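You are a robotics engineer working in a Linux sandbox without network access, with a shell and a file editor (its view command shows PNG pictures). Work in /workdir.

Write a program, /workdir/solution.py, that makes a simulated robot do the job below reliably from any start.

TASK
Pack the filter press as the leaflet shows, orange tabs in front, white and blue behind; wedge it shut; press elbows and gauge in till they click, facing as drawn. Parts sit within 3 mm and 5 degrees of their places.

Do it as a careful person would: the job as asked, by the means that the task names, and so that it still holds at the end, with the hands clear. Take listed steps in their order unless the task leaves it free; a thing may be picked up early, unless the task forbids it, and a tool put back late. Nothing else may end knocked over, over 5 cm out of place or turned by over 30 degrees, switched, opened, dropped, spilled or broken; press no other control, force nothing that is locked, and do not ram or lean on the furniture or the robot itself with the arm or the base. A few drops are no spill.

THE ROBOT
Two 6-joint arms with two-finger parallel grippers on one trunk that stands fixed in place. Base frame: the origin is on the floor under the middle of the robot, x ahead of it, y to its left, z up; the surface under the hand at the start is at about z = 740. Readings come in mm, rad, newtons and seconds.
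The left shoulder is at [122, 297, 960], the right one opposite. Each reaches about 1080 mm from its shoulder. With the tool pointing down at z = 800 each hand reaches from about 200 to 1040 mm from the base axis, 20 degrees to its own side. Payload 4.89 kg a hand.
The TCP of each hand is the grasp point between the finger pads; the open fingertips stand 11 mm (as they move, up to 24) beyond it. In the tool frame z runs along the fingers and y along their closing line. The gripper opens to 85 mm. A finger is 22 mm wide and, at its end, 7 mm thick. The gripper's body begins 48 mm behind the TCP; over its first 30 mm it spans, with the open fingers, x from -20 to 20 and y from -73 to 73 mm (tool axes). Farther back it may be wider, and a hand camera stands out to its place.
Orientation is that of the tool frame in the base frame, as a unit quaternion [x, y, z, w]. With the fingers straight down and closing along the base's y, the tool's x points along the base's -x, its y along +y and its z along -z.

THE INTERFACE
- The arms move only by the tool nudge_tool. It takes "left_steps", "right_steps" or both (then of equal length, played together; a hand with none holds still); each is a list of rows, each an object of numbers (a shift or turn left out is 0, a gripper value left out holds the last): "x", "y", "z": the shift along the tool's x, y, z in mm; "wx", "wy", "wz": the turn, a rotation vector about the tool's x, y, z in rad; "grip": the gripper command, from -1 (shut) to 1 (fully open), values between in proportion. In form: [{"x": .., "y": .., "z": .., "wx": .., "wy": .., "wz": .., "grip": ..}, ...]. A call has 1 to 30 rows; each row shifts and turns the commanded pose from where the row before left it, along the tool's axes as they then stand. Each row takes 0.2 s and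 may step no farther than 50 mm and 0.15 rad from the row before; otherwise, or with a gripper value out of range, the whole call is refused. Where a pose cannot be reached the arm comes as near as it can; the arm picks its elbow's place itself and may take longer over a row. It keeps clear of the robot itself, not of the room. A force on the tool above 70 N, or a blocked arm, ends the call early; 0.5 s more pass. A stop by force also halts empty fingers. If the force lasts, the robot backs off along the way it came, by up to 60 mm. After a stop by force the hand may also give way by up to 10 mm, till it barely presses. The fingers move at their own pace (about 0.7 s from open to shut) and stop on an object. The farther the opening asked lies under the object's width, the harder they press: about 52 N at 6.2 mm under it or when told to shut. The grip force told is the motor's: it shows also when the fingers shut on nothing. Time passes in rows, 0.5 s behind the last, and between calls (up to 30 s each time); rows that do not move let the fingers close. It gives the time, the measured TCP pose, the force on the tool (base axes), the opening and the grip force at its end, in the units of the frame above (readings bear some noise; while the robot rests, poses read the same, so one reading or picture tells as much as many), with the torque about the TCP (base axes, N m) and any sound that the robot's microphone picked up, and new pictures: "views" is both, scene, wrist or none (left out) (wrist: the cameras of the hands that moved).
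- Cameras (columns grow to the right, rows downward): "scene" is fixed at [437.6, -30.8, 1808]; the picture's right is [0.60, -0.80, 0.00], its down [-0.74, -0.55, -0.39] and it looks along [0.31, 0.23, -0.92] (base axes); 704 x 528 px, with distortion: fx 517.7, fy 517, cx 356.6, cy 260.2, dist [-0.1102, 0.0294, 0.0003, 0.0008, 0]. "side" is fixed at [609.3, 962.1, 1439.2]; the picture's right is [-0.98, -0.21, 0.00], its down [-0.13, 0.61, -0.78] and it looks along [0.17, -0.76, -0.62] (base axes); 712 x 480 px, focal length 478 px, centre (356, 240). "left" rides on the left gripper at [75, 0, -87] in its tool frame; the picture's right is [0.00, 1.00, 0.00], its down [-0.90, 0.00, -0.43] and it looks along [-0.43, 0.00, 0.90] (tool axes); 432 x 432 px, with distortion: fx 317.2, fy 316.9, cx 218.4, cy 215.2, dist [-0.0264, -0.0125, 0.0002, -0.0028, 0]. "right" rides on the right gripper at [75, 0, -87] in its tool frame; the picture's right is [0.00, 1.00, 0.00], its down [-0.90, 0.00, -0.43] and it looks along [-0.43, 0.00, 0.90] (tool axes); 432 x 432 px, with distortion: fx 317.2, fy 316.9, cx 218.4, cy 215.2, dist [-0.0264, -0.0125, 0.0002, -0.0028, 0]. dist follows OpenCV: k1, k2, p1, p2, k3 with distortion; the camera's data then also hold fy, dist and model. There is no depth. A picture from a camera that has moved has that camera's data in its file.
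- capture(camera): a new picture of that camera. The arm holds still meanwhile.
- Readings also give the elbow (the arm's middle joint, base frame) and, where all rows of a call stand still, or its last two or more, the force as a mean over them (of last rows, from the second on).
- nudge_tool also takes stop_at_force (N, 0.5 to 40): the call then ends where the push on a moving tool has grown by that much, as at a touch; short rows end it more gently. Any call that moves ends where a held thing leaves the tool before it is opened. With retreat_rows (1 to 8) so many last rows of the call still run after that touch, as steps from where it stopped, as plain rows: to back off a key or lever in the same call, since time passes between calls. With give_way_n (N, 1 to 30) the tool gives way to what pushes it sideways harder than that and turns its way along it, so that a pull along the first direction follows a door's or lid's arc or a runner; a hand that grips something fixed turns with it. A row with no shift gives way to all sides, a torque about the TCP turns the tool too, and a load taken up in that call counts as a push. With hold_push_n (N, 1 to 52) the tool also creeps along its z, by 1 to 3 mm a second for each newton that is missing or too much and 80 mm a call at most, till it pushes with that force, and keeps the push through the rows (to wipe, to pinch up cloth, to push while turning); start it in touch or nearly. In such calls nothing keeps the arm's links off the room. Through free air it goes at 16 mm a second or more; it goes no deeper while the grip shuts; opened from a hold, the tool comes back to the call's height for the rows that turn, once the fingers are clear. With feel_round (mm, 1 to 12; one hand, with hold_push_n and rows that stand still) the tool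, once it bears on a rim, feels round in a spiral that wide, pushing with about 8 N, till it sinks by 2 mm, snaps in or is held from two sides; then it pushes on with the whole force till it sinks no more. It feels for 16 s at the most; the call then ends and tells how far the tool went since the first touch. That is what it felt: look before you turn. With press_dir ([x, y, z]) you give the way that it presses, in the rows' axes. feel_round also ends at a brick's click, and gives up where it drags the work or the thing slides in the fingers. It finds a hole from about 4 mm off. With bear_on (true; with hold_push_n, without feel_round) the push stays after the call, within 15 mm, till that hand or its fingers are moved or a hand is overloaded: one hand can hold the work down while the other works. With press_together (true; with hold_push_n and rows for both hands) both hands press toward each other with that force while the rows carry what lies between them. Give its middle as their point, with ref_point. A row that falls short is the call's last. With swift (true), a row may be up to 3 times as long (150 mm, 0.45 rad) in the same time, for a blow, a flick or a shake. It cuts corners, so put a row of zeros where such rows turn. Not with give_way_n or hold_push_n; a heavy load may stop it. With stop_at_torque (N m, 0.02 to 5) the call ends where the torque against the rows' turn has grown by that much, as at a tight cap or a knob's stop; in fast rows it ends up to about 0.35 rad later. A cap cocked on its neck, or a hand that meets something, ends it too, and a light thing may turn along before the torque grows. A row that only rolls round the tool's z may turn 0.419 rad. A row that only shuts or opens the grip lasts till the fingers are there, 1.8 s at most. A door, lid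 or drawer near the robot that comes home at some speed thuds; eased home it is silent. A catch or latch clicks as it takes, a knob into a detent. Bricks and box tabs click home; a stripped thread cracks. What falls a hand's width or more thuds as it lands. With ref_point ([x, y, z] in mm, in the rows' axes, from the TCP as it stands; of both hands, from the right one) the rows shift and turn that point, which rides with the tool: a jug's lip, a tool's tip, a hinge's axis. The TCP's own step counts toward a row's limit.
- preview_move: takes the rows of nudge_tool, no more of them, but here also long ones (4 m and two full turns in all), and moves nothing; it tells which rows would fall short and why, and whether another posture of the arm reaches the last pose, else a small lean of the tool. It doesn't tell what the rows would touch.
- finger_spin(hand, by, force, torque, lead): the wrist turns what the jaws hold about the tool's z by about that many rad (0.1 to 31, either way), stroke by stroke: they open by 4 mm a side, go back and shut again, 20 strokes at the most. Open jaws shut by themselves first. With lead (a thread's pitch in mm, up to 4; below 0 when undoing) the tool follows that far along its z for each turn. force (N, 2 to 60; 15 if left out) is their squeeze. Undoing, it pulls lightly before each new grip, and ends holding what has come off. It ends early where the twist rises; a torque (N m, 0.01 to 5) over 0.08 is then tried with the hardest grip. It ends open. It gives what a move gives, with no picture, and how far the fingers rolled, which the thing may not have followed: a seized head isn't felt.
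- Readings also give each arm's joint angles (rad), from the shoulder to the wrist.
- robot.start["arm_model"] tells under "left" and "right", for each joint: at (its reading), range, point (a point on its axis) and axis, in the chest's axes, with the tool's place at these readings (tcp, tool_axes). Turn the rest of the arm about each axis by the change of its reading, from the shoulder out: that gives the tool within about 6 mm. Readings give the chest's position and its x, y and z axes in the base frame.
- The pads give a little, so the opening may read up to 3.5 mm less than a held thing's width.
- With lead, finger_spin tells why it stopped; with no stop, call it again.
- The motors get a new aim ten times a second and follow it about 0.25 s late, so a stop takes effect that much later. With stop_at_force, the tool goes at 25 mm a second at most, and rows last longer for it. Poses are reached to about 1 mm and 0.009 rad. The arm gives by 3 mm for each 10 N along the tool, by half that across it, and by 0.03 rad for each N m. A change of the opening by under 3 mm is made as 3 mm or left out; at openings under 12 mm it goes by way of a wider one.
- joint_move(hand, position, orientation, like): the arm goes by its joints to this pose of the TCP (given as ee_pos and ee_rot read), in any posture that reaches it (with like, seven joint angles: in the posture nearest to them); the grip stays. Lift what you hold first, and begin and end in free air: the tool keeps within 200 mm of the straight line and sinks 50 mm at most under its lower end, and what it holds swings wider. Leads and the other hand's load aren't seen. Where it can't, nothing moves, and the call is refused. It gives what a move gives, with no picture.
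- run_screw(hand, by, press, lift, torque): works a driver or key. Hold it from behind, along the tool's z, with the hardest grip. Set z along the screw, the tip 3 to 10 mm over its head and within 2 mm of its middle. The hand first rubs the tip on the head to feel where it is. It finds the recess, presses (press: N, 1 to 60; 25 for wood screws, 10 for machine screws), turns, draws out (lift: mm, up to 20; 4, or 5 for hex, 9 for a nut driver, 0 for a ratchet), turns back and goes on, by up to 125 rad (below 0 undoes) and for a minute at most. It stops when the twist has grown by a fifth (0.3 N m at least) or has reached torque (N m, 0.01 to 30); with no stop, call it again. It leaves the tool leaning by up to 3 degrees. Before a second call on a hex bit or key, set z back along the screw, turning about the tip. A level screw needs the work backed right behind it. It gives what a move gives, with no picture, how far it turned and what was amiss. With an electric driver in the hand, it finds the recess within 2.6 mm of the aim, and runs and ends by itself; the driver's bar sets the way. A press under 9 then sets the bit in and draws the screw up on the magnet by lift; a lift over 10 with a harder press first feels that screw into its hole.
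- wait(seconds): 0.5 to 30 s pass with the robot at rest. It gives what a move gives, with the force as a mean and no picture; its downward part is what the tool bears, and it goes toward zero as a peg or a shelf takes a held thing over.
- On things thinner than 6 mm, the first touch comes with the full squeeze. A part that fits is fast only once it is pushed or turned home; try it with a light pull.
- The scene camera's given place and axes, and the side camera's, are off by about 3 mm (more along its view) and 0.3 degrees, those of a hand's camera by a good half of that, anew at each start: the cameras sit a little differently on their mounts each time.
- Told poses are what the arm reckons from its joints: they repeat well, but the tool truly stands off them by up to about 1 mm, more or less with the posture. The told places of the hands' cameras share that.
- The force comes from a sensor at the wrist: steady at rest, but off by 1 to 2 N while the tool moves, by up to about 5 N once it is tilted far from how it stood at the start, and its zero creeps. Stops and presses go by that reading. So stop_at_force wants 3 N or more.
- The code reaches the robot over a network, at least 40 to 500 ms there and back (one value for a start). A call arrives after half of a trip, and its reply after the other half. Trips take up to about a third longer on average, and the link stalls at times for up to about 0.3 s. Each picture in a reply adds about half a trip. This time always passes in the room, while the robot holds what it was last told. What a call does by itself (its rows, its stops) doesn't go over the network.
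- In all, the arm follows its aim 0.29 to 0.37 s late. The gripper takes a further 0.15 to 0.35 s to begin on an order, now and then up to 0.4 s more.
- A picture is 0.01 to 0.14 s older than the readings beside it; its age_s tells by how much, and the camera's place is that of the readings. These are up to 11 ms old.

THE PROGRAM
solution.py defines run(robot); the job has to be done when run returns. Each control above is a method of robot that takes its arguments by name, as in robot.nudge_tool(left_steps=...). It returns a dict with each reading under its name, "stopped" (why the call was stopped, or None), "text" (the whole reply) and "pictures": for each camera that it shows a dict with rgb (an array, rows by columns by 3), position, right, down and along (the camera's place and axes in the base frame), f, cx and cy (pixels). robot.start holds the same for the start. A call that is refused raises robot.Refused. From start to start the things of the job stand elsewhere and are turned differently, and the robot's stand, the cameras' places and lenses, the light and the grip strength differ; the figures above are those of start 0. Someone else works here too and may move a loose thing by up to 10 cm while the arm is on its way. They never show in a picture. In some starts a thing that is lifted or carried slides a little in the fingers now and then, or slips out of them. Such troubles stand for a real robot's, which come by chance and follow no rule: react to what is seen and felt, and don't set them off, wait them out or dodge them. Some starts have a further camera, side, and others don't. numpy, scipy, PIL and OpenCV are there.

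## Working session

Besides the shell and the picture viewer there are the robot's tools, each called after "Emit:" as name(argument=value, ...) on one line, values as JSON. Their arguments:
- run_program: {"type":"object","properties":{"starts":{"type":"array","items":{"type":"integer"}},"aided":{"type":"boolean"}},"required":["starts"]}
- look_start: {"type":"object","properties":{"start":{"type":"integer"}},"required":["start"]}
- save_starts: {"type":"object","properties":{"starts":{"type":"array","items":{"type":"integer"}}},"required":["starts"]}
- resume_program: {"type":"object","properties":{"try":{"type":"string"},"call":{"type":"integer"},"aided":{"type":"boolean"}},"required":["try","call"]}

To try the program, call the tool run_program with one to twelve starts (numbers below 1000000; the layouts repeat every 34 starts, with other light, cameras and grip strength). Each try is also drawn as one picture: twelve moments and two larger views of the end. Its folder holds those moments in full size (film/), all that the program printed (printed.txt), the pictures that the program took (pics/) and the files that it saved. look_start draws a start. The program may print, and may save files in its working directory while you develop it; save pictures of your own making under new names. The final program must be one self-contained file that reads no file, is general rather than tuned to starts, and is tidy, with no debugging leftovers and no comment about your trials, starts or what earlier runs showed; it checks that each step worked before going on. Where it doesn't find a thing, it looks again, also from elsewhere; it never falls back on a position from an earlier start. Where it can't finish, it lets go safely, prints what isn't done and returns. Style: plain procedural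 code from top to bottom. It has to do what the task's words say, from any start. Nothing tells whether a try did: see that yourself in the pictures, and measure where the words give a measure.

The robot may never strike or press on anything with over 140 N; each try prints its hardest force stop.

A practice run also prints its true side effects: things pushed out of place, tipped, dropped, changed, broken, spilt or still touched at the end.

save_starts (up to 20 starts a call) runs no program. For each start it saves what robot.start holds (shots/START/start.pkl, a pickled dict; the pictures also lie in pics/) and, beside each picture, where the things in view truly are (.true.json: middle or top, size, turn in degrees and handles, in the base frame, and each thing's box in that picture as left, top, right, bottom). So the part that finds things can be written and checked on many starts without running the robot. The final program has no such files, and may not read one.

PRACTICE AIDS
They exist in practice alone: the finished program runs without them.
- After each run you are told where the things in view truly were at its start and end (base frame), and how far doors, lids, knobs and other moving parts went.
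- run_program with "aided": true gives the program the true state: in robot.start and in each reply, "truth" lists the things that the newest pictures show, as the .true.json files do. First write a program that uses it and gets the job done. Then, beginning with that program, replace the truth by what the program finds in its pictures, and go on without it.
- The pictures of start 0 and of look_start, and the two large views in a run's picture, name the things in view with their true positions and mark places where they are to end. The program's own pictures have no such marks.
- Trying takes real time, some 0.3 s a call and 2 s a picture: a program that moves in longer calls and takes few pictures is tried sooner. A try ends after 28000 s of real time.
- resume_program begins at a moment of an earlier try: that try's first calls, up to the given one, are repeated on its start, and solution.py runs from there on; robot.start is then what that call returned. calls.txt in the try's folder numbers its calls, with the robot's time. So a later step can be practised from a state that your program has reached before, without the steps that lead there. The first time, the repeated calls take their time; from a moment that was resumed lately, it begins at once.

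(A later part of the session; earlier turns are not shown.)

```bash
cd /workdir && ls src tmp | head -80 && wc -l src/* && cat src/p1_geometry.py src/p3_motion.py
```

```text
src:
p1_geometry.py
p2_vision.py
p3_motion.py
p4_looking.py
p5_planning.py
p6_handling.py
p9_main.py

tmp:
D.npy
a.png
all0.png
all1.png
all2.png
b.png
build.sh
c.png
cam.py
core.py
dev_fit.py
dev_leaf.py
dev_log.py
dev_survey.py
ed.py
exp_hand.py
exp_pack.py
fit.py
g1.py
kin.py
leafcmp.py
lg.sh
lib.py
m1.png
m1.py
m2.py
m3.py
mkresume.py
mont.py
moved.py
o1.txt
o2.txt
old.py
plan_draw.py
q1.py
q2.py
q3.py
r1.py
rv.py
show.py
slides.py
src_011
summ.py
sv0.pkl
sv1.pkl
sv10.pkl
sv11.pkl
sv12.pkl
sv13.pkl
sv14.pkl
sv15.pkl
sv16.pkl
sv17.pkl
sv18.pkl
sv19.pkl
sv2.pkl
sv20.pkl
sv21.pkl
sv22.pkl
sv23.pkl
sv24.pkl
sv25.pkl
sv26.pkl
sv27.pkl
sv28.pkl
sv29.pkl
sv3.pkl
sv30.pkl
sv31.pkl
sv32.pkl
  301 src/p1_geometry.py
  339 src/p2_vision.py
  285 src/p3_motion.py
  375 src/p4_looking.py
  207 src/p5_planning.py
  289 src/p6_handling.py
  126 src/p9_main.py
 1922 total
"""Pack the filter press, wedge it shut, and press in its elbows and its gauge.

Lengths are in mm, angles in degrees unless they are joint angles. Poses are 4 x 4 matrices.
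A thing is a dict with a kind, a shape and a pose; a shape is a set of coloured convex solids.
The shapes serve for finding things in pictures and for keeping the hands clear of them.
"""
import contextlib
import functools
import itertools

import cv2
import numpy as np
from numpy.linalg import inv, norm
from scipy.spatial import ConvexHull
from scipy.spatial.distance import cdist
from scipy.spatial.transform import Rotation

TABLE = 740.0
HANDS = ("left", "right")
OTHER = {"left": "right", "right": "left"}
X, Y, Z = np.eye(3)

# The leaflet: what goes where in the stand's frame (x from head to tail, y from front to back).
PACK = ["white plate", "orange frame", "blue plate", "orange frame"] * 2 + ["white plate", "orange frame", "blue plate"]
HEAD_FACE = -85.0
SEATS = [(kind, (HEAD_FACE + 7 + 14 * i, 0, 0)) for i, kind in enumerate(PACK)]
SEATS += [("follower", (78, 0, 0)), ("wedge", (98.5, 0, 0))]
SEATS += [("red elbow", (-137, -26, 71)), ("blue elbow", (-137, 26, 71)), ("gauge", (-97, 0, 106))]

# Colour, thickness and the tab's place of all that hangs on the rails.
PLATES = {"white plate": ("pale", 14, 20), "blue plate": ("blue", 14, 20), "orange frame": ("orange", 14, -20),
          "follower": ("green", 18, 0), "wedge": ("yellow", 22, 0)}
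RACKS = {"frame rack": ["orange frame"] * 5 + ["follower"],
         "plate rack": ["white plate", "blue plate"] * 3 + ["wedge"]}
RACK_PITCH = 38.0
ARM_RADIUS = 62.0

state = {}
world = []


class Trouble(Exception):
    """A step did not work."""


class NoWay(Trouble):
    """An arm cannot get to where it is wanted."""


class Mishap(Trouble):
    """Things may no longer be where they were thought to be."""


# ---------------------------------------------------------------- poses

def shift(offset):
    pose = np.eye(4)
    pose[:3, 3] = offset
    return pose


def turn(axis, degrees, about=(0, 0, 0)):
    pose = np.eye(4)
    pose[:3, :3] = cv2.Rodrigues(np.radians(degrees) * np.asarray(axis, float))[0]
    pose[:3, 3] = about - pose[:3, :3] @ about
    return pose


def unit(vector):
    return vector / (norm(vector, axis=-1, keepdims=True) + 1e-12)


def ranked(options):
    """Tuples in the order of their first item, a cost."""
    return sorted(options, key=lambda option: option[0])


def pointing(z, y, position):
    """The pose with these z and y axes."""
    pose = shift(position)
    pose[:3, :3] = np.column_stack([np.cross(y, z), y, z])
    return pose


def carry(pose, points):
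    return np.asarray(points, float) @ pose[:3, :3].T + pose[:3, 3]


def rotation_vector(pose):
    return Rotation.from_matrix(pose[..., :3, :3]).as_rotvec()


def apart(a, b, point=(0, 0, 0)):
    """Distance (at a point of the thing) and angle between two poses."""
    return norm(carry(a, point) - carry(b, point)), np.degrees(norm(rotation_vector(inv(a) @ b)))


def steps(start, goal, length=20.0, angle=6.0):
    """Poses along the straight way from start to goal, without the start."""
    distance, degrees = apart(start, goal)
    count = int(max(1, np.ceil(distance / length), np.ceil(degrees / angle)))
    axis = unit(rotation_vector(inv(start) @ goal))
    return [shift((goal - start)[:3, 3] * part) @ start @ turn(axis, degrees * part)
            for part in np.arange(1, count + 1) / count]


# ---------------------------------------------------------------- shapes

# How the materials look when the table has its usual colour: redness, yellowness and their spread.
TINTS = {"wood": (0.115, 0.245, 0.045), "orange": (0.31, 0.44, 0.09), "red": (0.56, 0.06, 0.13),
         "blue": (-0.30, -0.30, 0.12), "green": (-0.19, 0.11, 0.065), "yellow": (0.08, 0.62, 0.10),
         "neutral": (-0.01, 0.01, 0.045)}
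# Each colour is made of tints, each between a darkest and a brightest value.
COLOURS = {name: [(name, 0, 999)] for name in ("wood", "orange", "red", "blue", "yellow")}
COLOURS.update({"green": [("green", 0, 150)], "grey": [("neutral", 55, 205), ("green", 100, 205)],
                "white": [("neutral", 130, 999)], "pale": [("neutral", 75, 999)], "black": [("neutral", 0, 110)], "plain": []})
COLOURS.update({"brass": COLOURS["yellow"] + COLOURS["orange"], "frame rack": COLOURS["orange"] + COLOURS["green"],
                "plate rack": [("neutral", 170, 999)] + COLOURS["blue"] + COLOURS["yellow"]})
CHANNELS = list(COLOURS)


def prism(colour, corners, low, high, axis=2, smooth=False):
    """A convex outline in the two axes that follow the given one, drawn out along that axis."""
    corners = np.asarray(corners, float)
    return CHANNELS.index(colour), corners[ConvexHull(corners).vertices], low, high, axis, smooth


def box(colour, xs, ys, zs):
    return prism(colour, list(itertools.product(xs, ys)), *zs)


def circle(centre, radius, count):
    angles = (np.arange(count) + 0.5) * 2 * np.pi / count
    return centre + radius * np.column_stack([np.cos(angles), np.sin(angles)])


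def cylinder(colour, centre, radius, low, high, axis=2):
    return prism(colour, circle(centre, radius, 24), low, high, axis, True)


def spread(low, high, spacing):
    count = max(1, round((high - low) / spacing))
    return low + (high - low) * (np.arange(count) + 0.5) / count


def sample_solid(solid, spacing):
    """Planes, edge samples (point, tangent, both normals) and skin samples (point, normal) of a solid."""
    _, corners, low, high, axis, smooth = solid
    sides = np.roll(corners, -1, axis=0) - corners
    along = np.column_stack([unit(sides), np.zeros(len(sides))])
    normals = np.cross(along, Z)
    edges, sharp, skin = [], [], []
    for i, corner in enumerate(corners):
        spots = corner + np.outer(spread(0, norm(sides[i]), spacing), along[i, :2])
        rim = [[(*spot, z), along[i], normals[i], cap] for spot in spots for z, cap in ((low, -Z), (high, Z))]
        upright = [[(*corner, z), Z, normals[i], normals[i - 1]] for z in spread(low, high, spacing)]
        edges += rim + upright
        sharp += [True] * len(rim) + [not smooth] * len(upright)
        if not smooth or i % 2 == 0:
            skin += [[(*spot, z), normals[i]] for spot in spots for z in spread(low, high, spacing)]
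    offsets = (normals[:, :2] * corners).sum(1)
    for spot in itertools.product(*(spread(a, b, spacing) for a, b in zip(corners.min(0), corners.max(0)))):
        if (normals[:, :2] @ spot < offsets).all():
            skin += [[(*spot, low), -Z], [(*spot, high), Z]]
    planes = np.column_stack([np.roll([*normals, -Z, Z], axis + 1, axis=1), -np.r_[offsets, -low, high]])
    points = [(*corner, z) for corner in corners for z in (low, high)]
    edges, skin, points = (np.roll(rows, axis + 1, axis=-1) for rows in (edges, skin, points))
    return planes, edges, np.array(sharp), skin, points


def make_shape(solids, spacing):
    planes, edges, sharp, skin, corners = zip(*(sample_solid(solid, spacing) for solid in solids))
    edge_colour, skin_colour = (np.repeat([solid[0] for solid in solids], [len(rows) for rows in samples])
                                for samples in (edges, skin))
    shape = dict(planes=np.vstack(planes), first=np.cumsum([0] + [len(rows) for rows in planes[:-1]]),
                 colours=np.array([solid[0] for solid in solids]))
    edges, sharp, skin, corners = (np.concatenate(rows) for rows in (edges, sharp, skin, corners))
    lean = 0.3 * (edges[:, 2] - edges[:, 3]) + 0.02 * (edges[:, 2] + edges[:, 3])
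    real = (depth(shape, edges[:, 0] + lean) > 0) & (depth(shape, edges[:, 0] - lean + 0.04 * (edges[:, 2] + edges[:, 3])) > 0)
    bare = depth(shape, skin[:, 0] + 0.3 * skin[:, 1]) > 0
    shape.update(edges=edges[real], sharp=sharp[real], edge_colour=edge_colour[real], skin=skin[bare],
                 skin_colour=skin_colour[bare], low=corners.min(0), high=corners.max(0),
                 hull=np.vstack([corners, edges[real & sharp, 0]]), middle=(corners.min(0) + corners.max(0)) / 2)
    return shape


def depth(shape, points):
    """How far the points lie outside a shape, at least."""
    return np.maximum.reduceat(points @ shape["planes"][:, :3].T + shape["planes"][:, 3], shape["first"], 1).min(1)


def plate_solids(kind):
    colour, thickness, tab = PLATES[kind]
    faces = (-thickness / 2, thickness / 2)
    solids = [box(colour, faces, (-52, 52), (85.5, 95)), box(colour, faces, (tab - 9, tab + 9), (95, 119))]
    if kind == "wedge":
        return solids + [prism(colour, [(85.5, -11), (85.5, 11), (72, -11), (72, 11), (26, -3), (26, 3)], -35, 35, 1)]
    foot = [(-35, 35), (35, 35), (-28, 25), (28, 25)]
    if kind == "orange frame":
        return solids + [prism(colour, foot, *faces, 0), *(box(colour, faces, ys, (35, 85.5)) for ys in ((-35, -25), (25, 35)))]
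    return solids + [prism(colour, foot + [(-35, 85.5), (35, 85.5)], *faces, 0)]


def rack_solids(kind):
    end = len(RACKS[kind]) * RACK_PITCH / 2
    solids = [box("grey", (-end, end), (-50, 50), (0, 6))]
    for side in (-1, 1):
        solids += [box("grey", (side * end, side * (end + 7)), (-50, 50), (0, 85)),
                   box("grey", (-end, end), (side * 38, side * 48), (70, 85))]
    return solids


def rack_slots(kind):
    return (np.arange(len(RACKS[kind])) - (len(RACKS[kind]) - 1) / 2) * RACK_PITCH


@functools.cache
def shape_of(kind):
    if kind in PLATES:
        return make_shape(plate_solids(kind), 5)
    if kind in RACKS:
        return make_shape(rack_solids(kind), 9)
    if kind.startswith("full "):
        lugs = [box(kind[5:], (x - 7, x + 7), (-52, 52), (85.5, 95)) for x in rack_slots(kind[5:])]
        return make_shape(rack_solids(kind[5:]) + lugs, 9)
    if kind.endswith("elbow"):
        colour = kind.split()[0]
        return make_shape([cylinder(colour, (0, 0), 8.4, 0, 26.7), cylinder(colour, (0, 0), 4.9, -8.6, 0),
                           cylinder(colour, (0, 19), 4.2, -29.7, -6, 0)], 2.5)
    if kind == "gauge":
        return make_shape([cylinder("black", (35, 0), 21.7, -8, 8, 1), cylinder("white", (35, 0), 19, -8.4, -8, 1),
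                           cylinder("brass", (0, 0), 3.5, 8.2, 14),
                           cylinder("brass", (0, 0), 8.5, 0, 8.2), cylinder("brass", (0, 0), 4.9, -8.6, 0)], 3)
    if kind == "stand":
        return make_shape([
            box("green", (-155, 155), (-57.5, 57.5), (0, 14.5)), box("green", (-109, -85), (-50, 50), (14.5, 96)),
            box("green", (110, 130), (-50, 50), (14.5, 95)), box("green", (-152, -109), (-41.5, 41.5), (14.5, 61)),
            box("plain", (-85, 110), (-48, -38), (70.5, 85.4)), box("plain", (-85, 110), (38, 48), (70.5, 85.4)),
            box("plain", (-85, 110), (-44, 44), (14.5, 17)), cylinder("brass", (-97, 0), 9, 96, 106),
            cylinder("red", (-137, -26), 9, 61, 71), cylinder("blue", (-137, 26), 9, 61, 71)], 7)
    if kind == "pad edges":
        return make_shape([box("plain", xs, np.multiply(ys, side), zs) for side in (-1, 1) for xs, ys, zs in (
            ((10.9, 11), (44.2, 49.3), (-26.3, 7.8)), ((-11, -10.9), (42.8, 42.9), (-24, 4)))], 1.5)
    if kind == "bar":
        return make_shape([box("grey", (-93, 93), (-22, 22), (0, 17.5))], 7)
    return make_shape([prism("white", [(0, 0), (148.5, 257.2), (150.5, 256.2), (2, -1)], -210, 210, 0)], 20)


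def new_thing(kind, pose=None):
    return dict(kind=kind, shape=shape_of(kind), pose=pose)


def middle(thing):
    return carry(thing["pose"], thing["shape"]["middle"])


def size_of(thing):
    return norm(thing["shape"]["high"] - thing["shape"]["low"])


def others(*things):
    """All located things but these."""
    return [thing for thing in world if thing["pose"] is not None and not any(thing is one for one in things)]


def fingertip(width):
    """How far the fingertips stand beyond the TCP."""
    return np.sqrt(57.5 ** 2 - (width / 2 - 5.7) ** 2) - 33.4


@functools.cache
def gripper_shape(width):
    tip, inner = fingertip(width), width / 2
    swing = np.arcsin(37 / 57.5) - np.arcsin((inner - 5.7) / 57.5)
    knuckle = np.array([inner + 7.5, tip - 44.5])
    heel = knuckle + (18, -6.5)
    crank = np.array([30.6 + 31.7 * np.cos(swing - 0.12), -85 + 31.7 * np.sin(swing - 0.12)])
    fingers = []
    solids = [prism("black", [(-20, -48), (20, -48), (-43, -85), (43, -85), (-43, -98), (43, -98)], -18, 18, 0),
              prism("black", circle((0, 0), 42, 10), -220, -96), box("black", (-56, -30), (-21, 21), (-120, -79)),
              prism("black", [(-85, 91), (-98, 64), (-119, 74), (-106, 101), (-125, 38), (-112, 38)], -22, 22, 1)]
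    for side in ((-1, 1), (1, 1)):
        def link(*joints):
            return np.vstack([circle(joint, 6.5, 8) for joint in joints]) * side
        back = [(inner + 7, tip - 5), (inner + 12, tip - 9), (inner + 15, tip - 40), (inner + 7, tip - 40)]
        pad = [(z, x * sign) for z, x in ((tip - 37.5, 11), (tip - 3, 11), (tip, 8)) for sign in (-1, 1)]
        fingers += [prism("black", pad, *sorted((side[0] * inner, side[0] * (inner + 6.8))), 1),
                    prism("black", np.multiply(back, side), -8, 8, 0)]
        solids += [prism("black", link(knuckle + (2, 8), heel), -8, 8, 0),
                   prism("black", link(knuckle, (14, -80)), -18, 18, 0),
                   prism("black", link(heel, crank), -12, 12, 0),
                   prism("black", link(crank, (30.6, -85)), -12, 12, 0)]
    shape = make_shape(fingers + solids, 20)
    shape["hull"] = np.unique(np.vstack([shape["hull"], make_shape(fingers, 6)["hull"]]).round(1), axis=0)
    return shape


def gripper(pose, width):
    return dict(kind="gripper", shape=gripper_shape(round(min(max(width, 0), 85))), pose=pose)


# ---------------------------------------------------------------- arms

def read_arm(start, hand):
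    """The six turning joints of an arm and its tool in the base frame, as they stand at the start."""
    model = start["arm_model"][hand]
    chest = pointing(start["chest axes"][2], start["chest axes"][1], start["chest position"])
    real = norm(model["axis"], axis=1) > 0.5
    return dict(at=np.array(model["at"])[real], limits=np.array(model["range"])[real],
                axes=unit(np.array(model["axis"])[real] @ chest[:3, :3].T), points=carry(chest, model["point"])[real],
                tool=chest @ pointing(model["tool_axes"][2], model["tool_axes"][1], model["tcp"]))


def angle_about(axis, a, b):
    return np.arctan2((np.cross(a, b) * axis).sum(-1), (a * b).sum(-1) - (a * axis).sum(-1) * (b * axis).sum(-1))


def spun(axis, angles):
    return Rotation.from_rotvec(np.outer(angles, axis))


def solve_arm(hand, poses):
    """For poses of the tool: the joint angles, whether the arm gets there, and the middles of its joints."""
    arm = state["arms"][hand]
    axes, points = arm["axes"], arm["points"]
    side = axes[1]
    motion = np.asarray(poses) @ inv(arm["tool"])
    home = points[5] + axes[5] * ((points[4] - points[5]) @ axes[5])
    wrist = motion[:, :3, :3] @ home + motion[:, :3, 3] - points[0]
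    offset = (home - points[0]) @ side
    radial = np.sqrt(np.maximum((wrist[:, :2] ** 2).sum(1) - offset ** 2, 0))
    outward = unit((home - points[0] - offset * side) * (1, 1, 0))
    pan = angle_about(axes[0], np.outer(radial, outward) + offset * side, wrist)
    back = spun(axes[0], -pan)
    last = back.apply(motion[:, :3, :3] @ axes[5])
    link = unit(np.cross(side, last)) * np.sign(np.cross(side, axes[5]) @ axes[4])
    corner = back.apply(wrist) + points[0] - link * ((home - points[4]) @ axes[4])
    upper, fore, span = (v - np.multiply.outer(v @ side, side) for v in
                         (points[2] - points[1], points[4] - points[2], corner - points[1]))
    cosine = ((span ** 2).sum(1) - upper @ upper - fore @ fore) / (2 * norm(upper) * norm(fore))
    bend = np.arccos(cosine.clip(-1, 1)) - angle_about(side, upper, fore)
    lift = angle_about(side, upper + spun(side, bend).apply(fore), span)
    pitch = angle_about(side, axes[4], link)
    joints = arm["at"] + np.column_stack([
        pan, lift, bend * np.sign(axes[2] @ side), (pitch - lift - bend) * np.sign(axes[3] @ side),
        angle_about(link, spun(side, pitch).apply(axes[5]), last),
        angle_about(last, link, back.apply(motion[:, :3, :3] @ axes[4]))])
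    centre = arm["limits"].mean(1)
    joints = (joints - centre + np.pi) % (2 * np.pi) - np.pi + centre
    reached = (abs(joints - centre) < np.ptp(arm["limits"], axis=1) / 2 - 0.06).all(1)
    reached &= (cosine < np.cos(0.22)) & (radial > 230) & (abs(last @ side) < 0.95)
    elbow = points[1] + spun(side, lift).apply(points[2] - points[1])
    forearm = corner + side * ((points[3] - points[4]) @ side)
    middles = [points[1] + 0 * elbow, points[1] + spun(side, lift).apply(upper), elbow, forearm, corner]
    middles = [back.inv().apply(spot - points[0]) for spot in middles] + [wrist]
    return joints, reached, np.stack(middles, 1) + points[0]


def arm_balls(middles):
    """Balls of ARM_RADIUS that cover the arm's links."""
    shares = [(0, 1, 0.4), (0, 1, 0.7), (0, 1, 1), *((2, 3, share) for share in np.linspace(0, 1, 6)),
              (3, 4, 0.5), (3, 4, 1), (4, 5, 1)]
    return np.stack([middles[:, a] * (1 - share) + middles[:, b] * share for a, b, share in shares], 1)


def gaps(points, radii, things):
    """How far each ball stays from the things and the table; more than 20 is not told."""
    result = np.minimum(points[:, 2] - state["table"] - radii, 20)
    low, high = (points - radii[:, None]).min(0), (points + radii[:, None]).max(0)
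    for thing in things:
        shape, doubt = thing["shape"], thing.get("doubt", 0)
        centre = middle(thing)
        if norm(centre - centre.clip(low, high)) < norm(shape["high"] - shape["low"]) / 2 + doubt + 20:
            local = carry(inv(thing["pose"]), points)
            near = np.flatnonzero(np.maximum(shape["low"] - local, local - shape["high"]).max(1) < radii + doubt + 20)
            if len(near):
                result[near] = np.minimum(result[near], depth(shape, local[near]) - radii[near] - doubt)
    return result


def clearance(hand, poses, width, things, load=None, other_arm=None):
    """For each pose of the tool: how far hand, arm and load stay from the things; far below 0 out of reach."""
    poses = np.asarray(poses)
    _, reached, middles = solve_arm(hand, poses)
    if not reached.all():
        return np.where(reached, 20.0, -999.0)
    local = gripper(None, width)["shape"]["hull"]
    radii = np.clip(-0.08 * local[:, 2], 0, 8)
    if load is not None:
        local, radii = np.vstack([local, load]), np.r_[radii, np.zeros(len(load))]
    balls = arm_balls(middles)
    points = np.concatenate([local @ poses[:, :3, :3].transpose(0, 2, 1) + poses[:, None, :3, 3], balls], 1)
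    radii = np.tile(np.r_[radii, np.full(balls.shape[1], ARM_RADIUS)], len(poses))
    points = points.reshape(-1, 3)
    result = gaps(points, radii, things)
    if other_arm is not None:
        theirs = arm_balls(solve_arm(OTHER[hand], [other_arm])[2])[0]
        result = np.minimum(result, cdist(points, theirs).min(1) - radii - ARM_RADIUS)
    return result.reshape(len(poses), -1).min(1)


def free_leg(hand, start, goal):
    """Poses on the straight line from start to goal, turning as the joints would, so that none runs out."""
    arm = state["arms"][hand]
    ends = solve_arm(hand, [start, goal])[0] - arm["at"]

    def sample(count):
        shares = np.linspace(0, 1, count + 1)
        turned = Rotation.identity()
        for axis, (first, last) in zip(arm["axes"], ends.T):
            turned = turned * spun(axis, first + (last - first) * shares)
        poses = np.tile(start, (count + 1, 1, 1))
        poses[:, :3, :3] = turned.as_matrix() @ arm["tool"][:3, :3]
        poses[:, :3, 3] += np.outer(shares, (goal - start)[:3, 3])
        return poses

    rough = sample(12)
    most = np.degrees(norm(rotation_vector(inv(rough[:-1]) @ rough[1:]), axis=1).max())
    return [*sample(int(max(apart(start, goal)[0] / 21, 12 * most / 3.8)) + 1)[1:-1], goal]


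def surroundings(hand):
    """What a hand has to keep clear of now."""
    held = [state["held"][hand][0]] if state["held"][hand] else []
    return others(*held) + [gripper(state["tool"][OTHER[hand]], state["width"][OTHER[hand]])]


def route(hand, goal, width):
    """A free way for the tool from where it is to the goal, or None."""
    start, things = state["aim"][hand], surroundings(hand)
    load = state["held"][hand] and carry(state["held"][hand][1], state["held"][hand][0]["shape"]["hull"])
    base = state["arms"][hand]["points"][0]

    def room(poses):
        return np.minimum.reduce([clearance(hand, poses, opening, things, load, state["tool"][OTHER[hand]])
                                  for opening in {width, state["width"][hand]}])

    def raised(pose, height, inward):
        return shift(unit((base - pose[:3, 3]) * (1, 1, 0)) * inward + Z * max(0, height - pose[2, 3])) @ pose

    at_start, at_goal = room([start])[0], room([goal])[0]
    if at_goal < 0:
        return None
    ways = [[]] + [[raised(start, state["table"] + height, inward * a), raised(goal, state["table"] + height, inward * b)]
                   for inward in (0, 70, 160) for height in (200, 270, 340, 420)
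                   for a, b in ([(1, 1), (0, 1), (1, 0)] if inward else [(0, 0)])]
    upright = shift(unit((goal[:3, 3] + start[:3, 3]) / 2 * (1, 1, 0)) * 560 + Z * (state["table"] + 330))
    ways += [[way[0], upright @ turn(Z, yaw) @ turn(Y, 180), way[1]] for way in ways[1:11] for yaw in (0, 90, -90)]
    for stops in ways:
        if stops and not solve_arm(hand, stops)[1].all():
            continue
        stops = [start, *stops, goal]
        path = np.array([pose for a, b in zip(stops, stops[1:]) for pose in free_leg(hand, a, b)])
        joints, reached, _ = solve_arm(hand, path)
        reached[:2] |= at_start < -900
        if not reached.all() or abs(np.diff(joints, axis=0)).max(initial=0) > 0.45:
            continue
        margin = np.minimum.reduce([np.full(len(path), 10.0), *(
            at_end - 2 + 0.1 * norm(path[:, :3, 3] - end[:3, 3], axis=1) for at_end, end in ((at_start, start), (at_goal, goal)))])
        if (room(path) >= margin).all():
            return list(path[(len(path) - 1) % 2::2])
    return None


# ---------------------------------------------------------------- moving

def note(reply):
    """Take in the readings of a reply."""
    state["reply"], state["views"] = reply, {}
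    for hand in HANDS:
        tool = shift(reply[hand + "_ee_pos"])
        tool[:3, :3] = Rotation.from_quat(reply[hand + "_ee_rot"]).as_matrix()
        state["tool"][hand], state["width"][hand] = tool, round(reply[hand + "_width"])
        if state["held"][hand]:
            part, in_hand = state["held"][hand]
            part["pose"] = tool @ in_hand
    return reply


def hold(hand, part):
    state["held"][hand] = part, inv(state["tool"][hand]) @ part["pose"]


def holder(part):
    return next((hand for hand in HANDS if state["held"][hand] and state["held"][hand][0] is part), None)


def lose(part, why):
    """Forget where a part is."""
    if holder(part):
        state["held"][holder(part)] = None
    part.update(last=middle(part), pose=None, on=None)
    raise Mishap(f"the {part['kind']} {why}")


def send(hand, path, width=None, **options):
    """Move the tool through the poses. Returns why it stopped, or None."""
    for first in range(0, len(path), 30):
        poses = [state["aim"][hand], *path[first:first + 30]]
        moves = [inv(a) @ b for a, b in zip(poses, poses[1:])]
        rows = [dict(zip(("x", "y", "z", "wx", "wy", "wz"), map(float, [*move[:3, 3], *rotation_vector(move)]))) for move in moves]
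        if width is not None and first == 0:
            rows[0]["grip"] = float(np.clip(width / 42.5 - 1, -1, 1))
        try:
            reply = note(state["robot"].nudge_tool(**{hand + "_steps": rows}, **options))
        except state["robot"].Refused as refusal:
            raise Trouble(f"a move was refused: {refusal}")
        state["clicks"] += "snap" in reply["text"] or "click" in reply["text"]
        tool, stopped = state["tool"][hand], reply["stopped"]
        distance, degrees = apart(poses[-1], tool)
        if stopped and "row's line" in stopped:
            line = [pose for a, b in zip(poses, poses[1:]) for pose in [a, *steps(a, b, 0.3)]]
            state["aim"][hand] = min(line, key=lambda pose: sum(apart(pose, tool)))
        elif stopped or "hold_push_n" in options:
            state["aim"][hand] = tool
        elif norm(reply[hand + "_ft_force"]) > 4.5 and distance < 25 or distance < 1.4 and degrees < 0.8:
            state["aim"][hand] = poses[-1]
        else:
            state["aim"][hand] = tool
            stopped = "the arm fell short" if distance > 12 or degrees > 6 else None
        for who, load in state["held"].items():
            if load and (state["width"][who] < 5 or who == hand and "left the tool" in (stopped or "")):
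                lose(load[0], "slipped out of the fingers")
        if stopped:
            return stopped
    return None


def set_width(hand, width):
    send(hand, [state["aim"][hand]], width)


def slide(hand, goal, force=None, length=20.0):
    """Go straight to the goal, with a force at most. Returns why it stopped, or None."""
    if force:
        return send(hand, steps(state["aim"][hand], goal, min(length, 5), 3), stop_at_force=force)
    return send(hand, steps(state["aim"][hand], goal, length) + [goal])


def follow(hand, path, width=None):
    """Go along a free way. Returns whether the hand got to its end."""
    state["parked"][hand] = False
    stopped = send(hand, path + path[-1:] * 2, width)
    if stopped and stopped != "the arm fell short":
        raise Mishap(f"the {hand} arm was stopped: {stopped}")
    return not stopped


def travel(hand, goal, width=None):
    """Go to the goal through free air; the other arm makes room if it has to."""
    other = OTHER[hand]
    for _ in range(3):
        path = route(hand, goal, state["width"][hand] if width is None else width)
        if path and follow(hand, path, width):
            return
        if not state["parked"][other] and not state["held"][other]:
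            park(other)
        elif not path:
            break
    raise NoWay(f"there is no free way for the {hand} hand")


def park(hand):
    """Put an arm high up at its own side, out of the other's way and out of the scene camera's sight."""
    if state["parked"][hand]:
        return
    side = 1 if hand == "left" else -1
    base = state["arms"][hand]["points"][0] * (1, 1, 0) + Z * (state["table"] + 370)
    options = [shift(base) @ turn(Z, side * swing) @ shift((reach, 0, 0)) @ turn(Z, yaw) @ turn(Y, 180)
               for swing, reach in ((50, 340), (25, 350), (0, 380)) for yaw in (0, 90, -90)]
    joints, reached, _ = solve_arm(hand, [state["aim"][hand], *options])
    for index in np.argsort(abs(joints[1:, 5] - joints[0, 5]) + 4 * (np.arange(len(options)) // 3)):
        path = reached[1 + index] and route(hand, options[index], state["width"][hand])
        if path and follow(hand, path):
            state["parked"][hand] = True
            return
    raise NoWay(f"the {hand} arm cannot be parked")


def park_free_hands():
    for hand in (*HANDS, "left"):
        if not state["held"][hand]:
            with contextlib.suppress(NoWay):
                park(hand)
```

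```bash
cd /workdir && cat src/p6_handling.py src/p9_main.py
```

```text
# ---------------------------------------------------------------- handling

def seat_pose(part, offset=(0, 0, 0)):
    return state["stand"]["pose"] @ shift(np.add(part["seat"], offset))


def misfit(part):
    """Distance and angle between a part and its seat."""
    return apart(part["pose"], seat_pose(part), part["shape"]["middle"])


def is_within(part, distance, degrees):
    return part["pose"] is not None and np.all(np.less(misfit(part), (distance, degrees)))


def tool_for(hand, pose):
    """Where the tool is when the part in it has this pose."""
    return pose @ inv(state["held"][hand][1])


def grasp_now(hand):
    return dict(state["grasp"][hand], pose=inv(state["held"][hand][1]))


def can_seat(hand, part):
    return state["grasp"][hand]["seats"] and can_place(hand, part, seat_pose(part), grasp_now(hand), 0)


def measure(hand, views):
    """See how the part sits in the fingers: it may have slid, swung between the pads or rolled."""
    part = state["held"][hand][0]
    before, axes = part["pose"], state["tool"][hand] @ shift((0, 0, 20)) @ turn(X, 90)
    flat = part["kind"] in PLATES or part["kind"] == "gauge" and state["grasp"][hand]["seats"]
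    freedom = (3, 3, 0.6, 1, 1, 5) if flat else (3, 3, 0.8, 4, 4, 6)
    rolls = swings(before, (0,) if flat else range(-24, 25, 12))
    motions = [swing @ roll for swing in swings(axes, range(-24, 25, 8)) for roll in rolls]
    if track([part], views, freedom, 10, axes, motions) < SURE:
        part["pose"] = before
        views = more_views(part, views, len(views) + 1)
        score, fitted = track([part], views, freedom, 16, axes, motions), part["pose"]
        if score > SURE or rummage(part, views, carry(before, part["shape"]["middle"]), 25) < score + 0.05:
            part["pose"] = fitted
        if agreement([part], views) < SURE - 0.1:
            part["pose"] = before
            raise Trouble(f"the {part['kind']} is not made out in the {hand} hand")
    hold(hand, part)


def recheck(part, view):
    """Correct the pose of a resting part, and of the things around it."""
    refresh(view)
    before = part["pose"]
    if part["kind"] not in PLATES or not part.get("on"):
        score = track([part], [view], LYING, 10, None, swings(shift(middle(part)), (0, -15, 15)))
    elif part["on"] is state["stand"]:
        score = track([part], [view], HANGING, 10, hanging_axes(part))
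    else:
        score = track_plate(part, [view])
    if score < SURE - 0.1:
        part["pose"] = before
        if part.get("on") and not state["stocked"]:
            raise Mishap(f"the {part['kind']} is not made out where it was")
        lose(part, "is not where it was")


def approach(hand, part, grasp):
    """Bring the open hand up to a part and look at it. Returns whether it is still as the grasp was planned for."""
    park(OTHER[hand])
    travel(hand, part["pose"] @ grasp["pose"] @ BACK, grasp["opening"])
    before = part["pose"]
    recheck(part, photograph(hand))
    distance, degrees = apart(before, part["pose"], part["shape"]["middle"])
    return distance < 7 and degrees < 10 and has_room(hand, part, part["pose"], grasp, 0)


def close_on(hand, part, grasp):
    """Go in from close by, shut the fingers and feel whether the part is between them."""
    tool = part["pose"] @ grasp["pose"]
    slide(hand, tool @ shift((0, 0, -50)))
    if slide(hand, tool, 7) and apart(tool, state["tool"][hand])[0] > 3:
        problem = "met something on its way to"
    else:
        set_width(hand, 0)
        if abs(state["width"][hand] - grasp["width"]) < 3:
            state["grasp"][hand] = grasp
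            hold(hand, part)
            return
        problem = "missed"
        set_width(hand, grasp["opening"])
    slide(hand, tool @ BACK)
    grasp["cost"] += 1
    raise Trouble(f"the {hand} hand {problem} the {part['kind']}")


def let_go(hand):
    state["held"][hand] = None
    set_width(hand, state["grasp"][hand]["opening"])
    slide(hand, state["aim"][hand] @ BACK, 15)


def take(hand, part, grasp):
    """Pick a part up."""
    if not approach(hand, part, grasp):
        return
    close_on(hand, part, grasp)
    below, plugged = state["aim"][hand], part.get("clicked")
    part.update(on=None, clicked=False)
    if slide(hand, shift(Z * rise_of(part["kind"])) @ below, 40 if plugged else 15):
        slide(hand, below, 8)
        let_go(hand)
        grasp["cost"] += 1
        lose(part, "is caught on something")
    if part["kind"] not in PLATES:
        measure(hand, [photograph(hand)])


def hand_over(hand, part):
    """Pass the part to the other hand, so that this can seat it. Returns whether there is a way to."""
    other = OTHER[hand]
    seating = seating_grasps(other, part, seat_pose(part))
    taker = taking_grasp(grasp_now(hand), seating, 2.5) or taking_grasp(grasp_now(hand), seating, 1)
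    pose = meeting_pose(hand, part, grasp_now(hand), taker[1]) if taker else None
    if pose is None:
        return False
    grasp = taker[1]
    travel(hand, tool_for(hand, pose))
    travel(other, part["pose"] @ grasp["pose"] @ BACK, grasp["opening"])
    measure(hand, [photograph(hand), photograph(other)])
    if hands_fit(grasp_now(hand), grasp, 0.3) and apart(part["pose"] @ grasp["pose"] @ BACK, state["aim"][other])[0] < 30:
        close_on(other, part, grasp)
        let_go(hand)
        measure(other, [photograph(hand), photograph(other)])
    return True


def lower(hand, pose, force):
    """Let the held part down to a pose. If it meets something on the way, lift it again."""
    above, part = state["aim"][hand], state["held"][hand][0]
    if slide(hand, tool_for(hand, pose), force) and part["pose"][2, 3] > pose[2, 3] + 2.5:
        slide(hand, above)
        raise Mishap(f"the {part['kind']} met something on its way down")


def hover(hand, part, base, place):
    """Bring the part to a place in the frame of a thing, and correct that by what the cameras see of both.

    A fitting hides its stem from the camera of its own hand, so the other hand looks from the side.
    """
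    park(OTHER[hand])
    for _ in range(3):
        travel(hand, tool_for(hand, base["pose"] @ place))
        views = [photograph(hand)]
        refresh(views[0])
        if part["kind"] not in PLATES and base is state["stand"]:
            views += [aligned(view) for view in more_views(part, views, 2)[1:]]
        measure(hand, views)
        goal = tool_for(hand, base["pose"] @ place)
        distance, degrees = apart(goal, state["aim"][hand])
        if distance < 12 and degrees < 5:
            other = gripper(state["tool"][OTHER[hand]], 85)
            if clearance(hand, [goal, shift(Z * -50) @ goal], 35, [other], None, other["pose"]).min() < 8:
                park(OTHER[hand])
            slide(hand, goal)
            return
    raise Trouble(f"the {part['kind']} does not sit still in the {hand} hand")


def put_down(hand, part):
    """Put the part in a rack or on bare table, best so that it can be taken again in a way that leads to its seat."""
    grasps = [grasp_now(hand)]
    rest = best_rest(hand, part, grasps, seat_pose(part), 0.5) or next(resting_places(hand, part, grasps, 0.5), None)
    if rest is None:
        raise NoWay(f"there is no place to put the {part['kind']} down")
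    rack, pose, _ = rest
    base = rack or dict(pose=np.eye(4))
    place = inv(base["pose"]) @ pose
    hover(hand, part, base, shift(Z * rise_of(part["kind"])) @ place)
    lower(hand, base["pose"] @ shift(Z * 0.5) @ place, 6)
    let_go(hand)
    part.update(pose=base["pose"] @ place, on=rack)


def hang(hand, plate):
    """Let a plate down onto the rails a little behind the pack and slide it up; the wedge goes straight in."""
    stand, wedge = state["stand"], plate["kind"] == "wedge"
    lag = max([0] + [carry(inv(seat_pose(one)), middle(one))[0] for one in with_riders(stand)[1:] if one["kind"] in PLATES])
    gap = 0 if wedge else 5 + lag * (lag > 2)
    hover(hand, plate, stand, shift(np.add(plate["seat"], (gap, 0, rise_of(plate["kind"])))))
    if not can_seat(hand, plate):
        return
    if wedge:
        lower(hand, seat_pose(plate, (0, 0, -2)), 25)
    else:
        lower(hand, seat_pose(plate, (gap, 0, 0.5)), 8)
        slide(hand, tool_for(hand, seat_pose(plate, (-1.5, 0, 0.5))), 6, 1.5)
    let_go(hand)
    plate.update(pose=seat_pose(plate), on=stand)
    for one in with_riders(stand)[1:]:
        if gap > 5 and one["kind"] in PLATES:
            one["pose"] = seat_pose(one)


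def push_down(hand, **options):
    down = list(map(float, -state["aim"][hand][2, :3]))
    send(hand, [state["aim"][hand]] * 3, hold_push_n=52, press_dir=down, **options)


def press_in(hand, part):
    """Feel a fitting into its socket and press until it clicks; let go only if it stands in the socket."""
    hover(hand, part, state["stand"], shift(np.add(part["seat"], (0, 0, 25))))
    if not can_seat(hand, part):
        return
    above, clicks, goal = state["aim"][hand], state["clicks"], seat_pose(part)
    slide(hand, tool_for(hand, goal), 6, 2)
    if part["pose"][2, 3] > goal[2, 3] + 6:
        push_down(hand, feel_round=4)
    if state["clicks"] == clicks and part["pose"][2, 3] < goal[2, 3] + 6:
        push_down(hand)
    part["clicked"] = state["clicks"] > clicks
    if not part["clicked"]:
        carried, part["pose"] = state["held"][hand], goal
        hold(hand, part)
        views = [aligned(view) for view in more_views(part, [photograph(hand)], 2)]
        if track([part], views, PLUGGED, 2, None, swings(goal, (0, -10, 10))) < SURE or not is_within(part, 6, 15):
            state["held"][hand] = carried
            slide(hand, above, 40)
            raise Trouble(f"the {part['kind']} did not go into its socket")
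    let_go(hand)
    part.update(pose=goal, on=state["stand"])


def check(part):
    """Measure a part in the stand from close by. Returns whether it is seen there."""
    plate, before, points = part["kind"] in PLATES, part["pose"], top_points([part])
    views = []
    for hand in HANDS:
        view = dict(state["lens"][hand], pose=state["tool"][hand] @ state["lens"][hand]["pose"], hands=[])
        if norm(view["pose"][:3, 3] - middle(part)) < 330 and in_sight(view, points, [part]).mean() > 0.3:
            views.append(photograph(hand))
    for count in (1, 2) if plate else (2, 3):
        part["pose"] = before
        views = more_views(part, views, count)
        if not views:
            return False
        refresh(views[0])
        before = part["pose"]
        seen = [views[0], *map(aligned, views[1:])]
        if plate:
            score = track([part], seen, HANGING, 10, hanging_axes(part))
        else:
            score = track([part], seen, PLUGGED, 3, None, swings(before, range(-30, 31, 10)))
        if score > SURE and is_within(part, 2, 2.5):
            break
    if score < SURE - 0.1:
        part["pose"] = before
    return score >= SURE - 0.1


def adjust(part):
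    """Set a part right that is in the stand but not quite home: shift or turn it, or press it with the fingertips."""
    options = [(cost, hand, grasp) for hand in HANDS for cost, grasp in seating_grasps(hand, part, part["pose"])[:1]]
    if not options:
        raise NoWay(f"no hand gets at the {part['kind']} in the stand")
    _, hand, grasp = ranked(options)[0]
    measured = inv(state["stand"]["pose"]) @ part["pose"]
    if not approach(hand, part, grasp):
        return
    if part["kind"] in PLATES:
        close_on(hand, part, grasp)
        slide(hand, tool_for(hand, seat_pose(part, (0, 0, -2 if part["kind"] == "wedge" else 0.3))), 15, 1)
        let_go(hand)
    elif part["clicked"] or part["presses"] > 1:
        part["pose"] = state["stand"]["pose"] @ measured
        close_on(hand, part, grasp)
        twist = np.degrees(rotation_vector(measured)[2])
        send(hand, steps(state["aim"][hand], tool_for(hand, part["pose"] @ turn(Z, -twist)), 1, 1.5), stop_at_torque=0.6)
        let_go(hand)
    else:
        tool = part["pose"] @ grasp["pose"]
        tool[:3, 3] = carry(part["pose"], Z * part["shape"]["high"][2]) - tool[:3, 2] * fingertip(0)
        above, clicks = shift(Z * 20) @ tool, state["clicks"]
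        send(hand, steps(state["aim"][hand], above) + [above] * 5, 0)
        slide(hand, shift(Z * -6) @ tool, 6, 2)
        push_down(hand)
        slide(hand, above)
        part.update(clicked=state["clicks"] > clicks, presses=part["presses"] + 1)
    part["pose"] = seat_pose(part)


# ---------------------------------------------------------------- the job

def start_up(robot):
    world.clear()
    state.update(robot=robot, table=TABLE, top=None, clicks=0, stocked=False, tool={}, width={}, gains={}, grasp={},
                 held=dict.fromkeys(HANDS), parked=dict.fromkeys(HANDS, False),
                 arms={hand: read_arm(robot.start, hand) for hand in HANDS},
                 lens={hand: dict(score=-1) for hand in HANDS})
    note(robot.start)
    state["aim"] = dict(state["tool"])
    for hand in HANDS:
        calibrate(hand, robot.start["pictures"][hand])


def survey():
    """Find all that the job needs, and all that is in its way."""
    kinds = ("stand", "leaflet", "full frame rack", "full plate rack", "bar", "red elbow", "blue elbow", "gauge")
    things = [new_thing(kind) for kind in kinds]
    world.extend(things)
    state["stand"] = things[0]
    find(things)
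    for thing in things:
        if thing["pose"] is None and size_of(thing) < 100:
            find_part(thing)
        elif thing["pose"] is None and thing["kind"] not in ("bar", "leaflet"):
            raise Trouble(f"the {thing['kind']} is not found")


def part_for(seat):
    return next((thing for thing in world if thing.get("seat") == seat), None)


def is_home(part, strict):
    """Whether a part sits in its seat; strictly, with room for the error of measuring."""
    pressed = part["kind"] in PLATES or part["clicked"] or part["presses"] > 1
    return pressed and not holder(part) and (is_within(part, 2.3, 2.7) if strict else is_within(part, 3, 5))


def advance(kind, seat):
    """Take the next step that brings a part of this kind to its seat. Returns whether it is there."""
    part, goal = part_for(seat), state["stand"]["pose"] @ shift(seat)
    hand = part and holder(part)
    if hand and can_seat(hand, part):
        (hang if kind in PLATES else press_in)(hand, part)
    elif hand:
        if not hand_over(hand, part):
            put_down(hand, part)
    elif part and part["tries"] <= 3 and is_within(part, 8, 35):
        part["on"] = state["stand"]
        if not check(part):
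            lose(part, "is not in its seat")
        if is_home(part, part["tries"] < 2):
            return True
        part["tries"] += 1
        if part["tries"] <= 3 and is_within(part, 8, 35):
            adjust(part)
    else:
        parts = [part] if part else [thing for thing in others() if thing["kind"] == kind and "seat" not in thing]
        pick = pick_to_seat(parts, goal) or pick_to_rest(parts, goal)
        if not pick:
            raise Mishap(f"the {kind} cannot be picked up")
        pick[1].update(seat=seat, tries=0, presses=0, clicked=pick[1].get("clicked", False))
        take(*pick)
    return False


def install(kind, seat):
    """Bring a part of this kind to its seat, and put up with what goes wrong on the way."""
    state["stocked"], upset = False, False
    for _ in range(24):
        lost = [thing for thing in world if thing["pose"] is None and "last" in thing]
        for part in lost:
            find_part(part)
        try:
            if upset:
                upset, state["stocked"] = False, True
                take_stock()
            if advance(kind, seat):
                return
        except Trouble as trouble:
            print(f"Trying again: {trouble}.")
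            upset = isinstance(trouble, Mishap)
            if isinstance(trouble, NoWay):
                with contextlib.suppress(Trouble):
                    park_free_hands()
    raise Trouble(f"the {kind} does not get to its place")


def final_check():
    """Measure all parts once more, and set right what the later steps have shifted."""
    for _, seat in SEATS:
        part = part_for(seat)
        with contextlib.suppress(Trouble):
            if check(part) and not is_home(part, False) and is_within(part, 8, 35):
                adjust(part)
                check(part)


def free_hands():
    """Put down what a hand still holds, and move both arms clear."""
    for hand in HANDS:
        try:
            if state["held"][hand]:
                put_down(hand, state["held"][hand][0])
        except Trouble:
            with contextlib.suppress(Trouble):
                slide(hand, shift(Z * (state["table"] - state["aim"][hand][2, 3])) @ state["aim"][hand], 5)
                if state["held"][hand]:
                    let_go(hand)
    with contextlib.suppress(Trouble):
        park_free_hands()


def run(robot):
    start_up(robot)
    try:
        survey()
        for kind, seat in SEATS:
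            install(kind, seat)
        final_check()
    except Trouble as trouble:
        print(f"Giving up: {trouble}.")
    undone = [f"{kind} (part {number})" for number, (kind, seat) in enumerate(SEATS, 1)
              if not (part_for(seat) and is_home(part_for(seat), False))]
    free_hands()
    print("Not in place: " + ", ".join(undone) + "." if undone else "The press is packed, wedged and fitted.")
```

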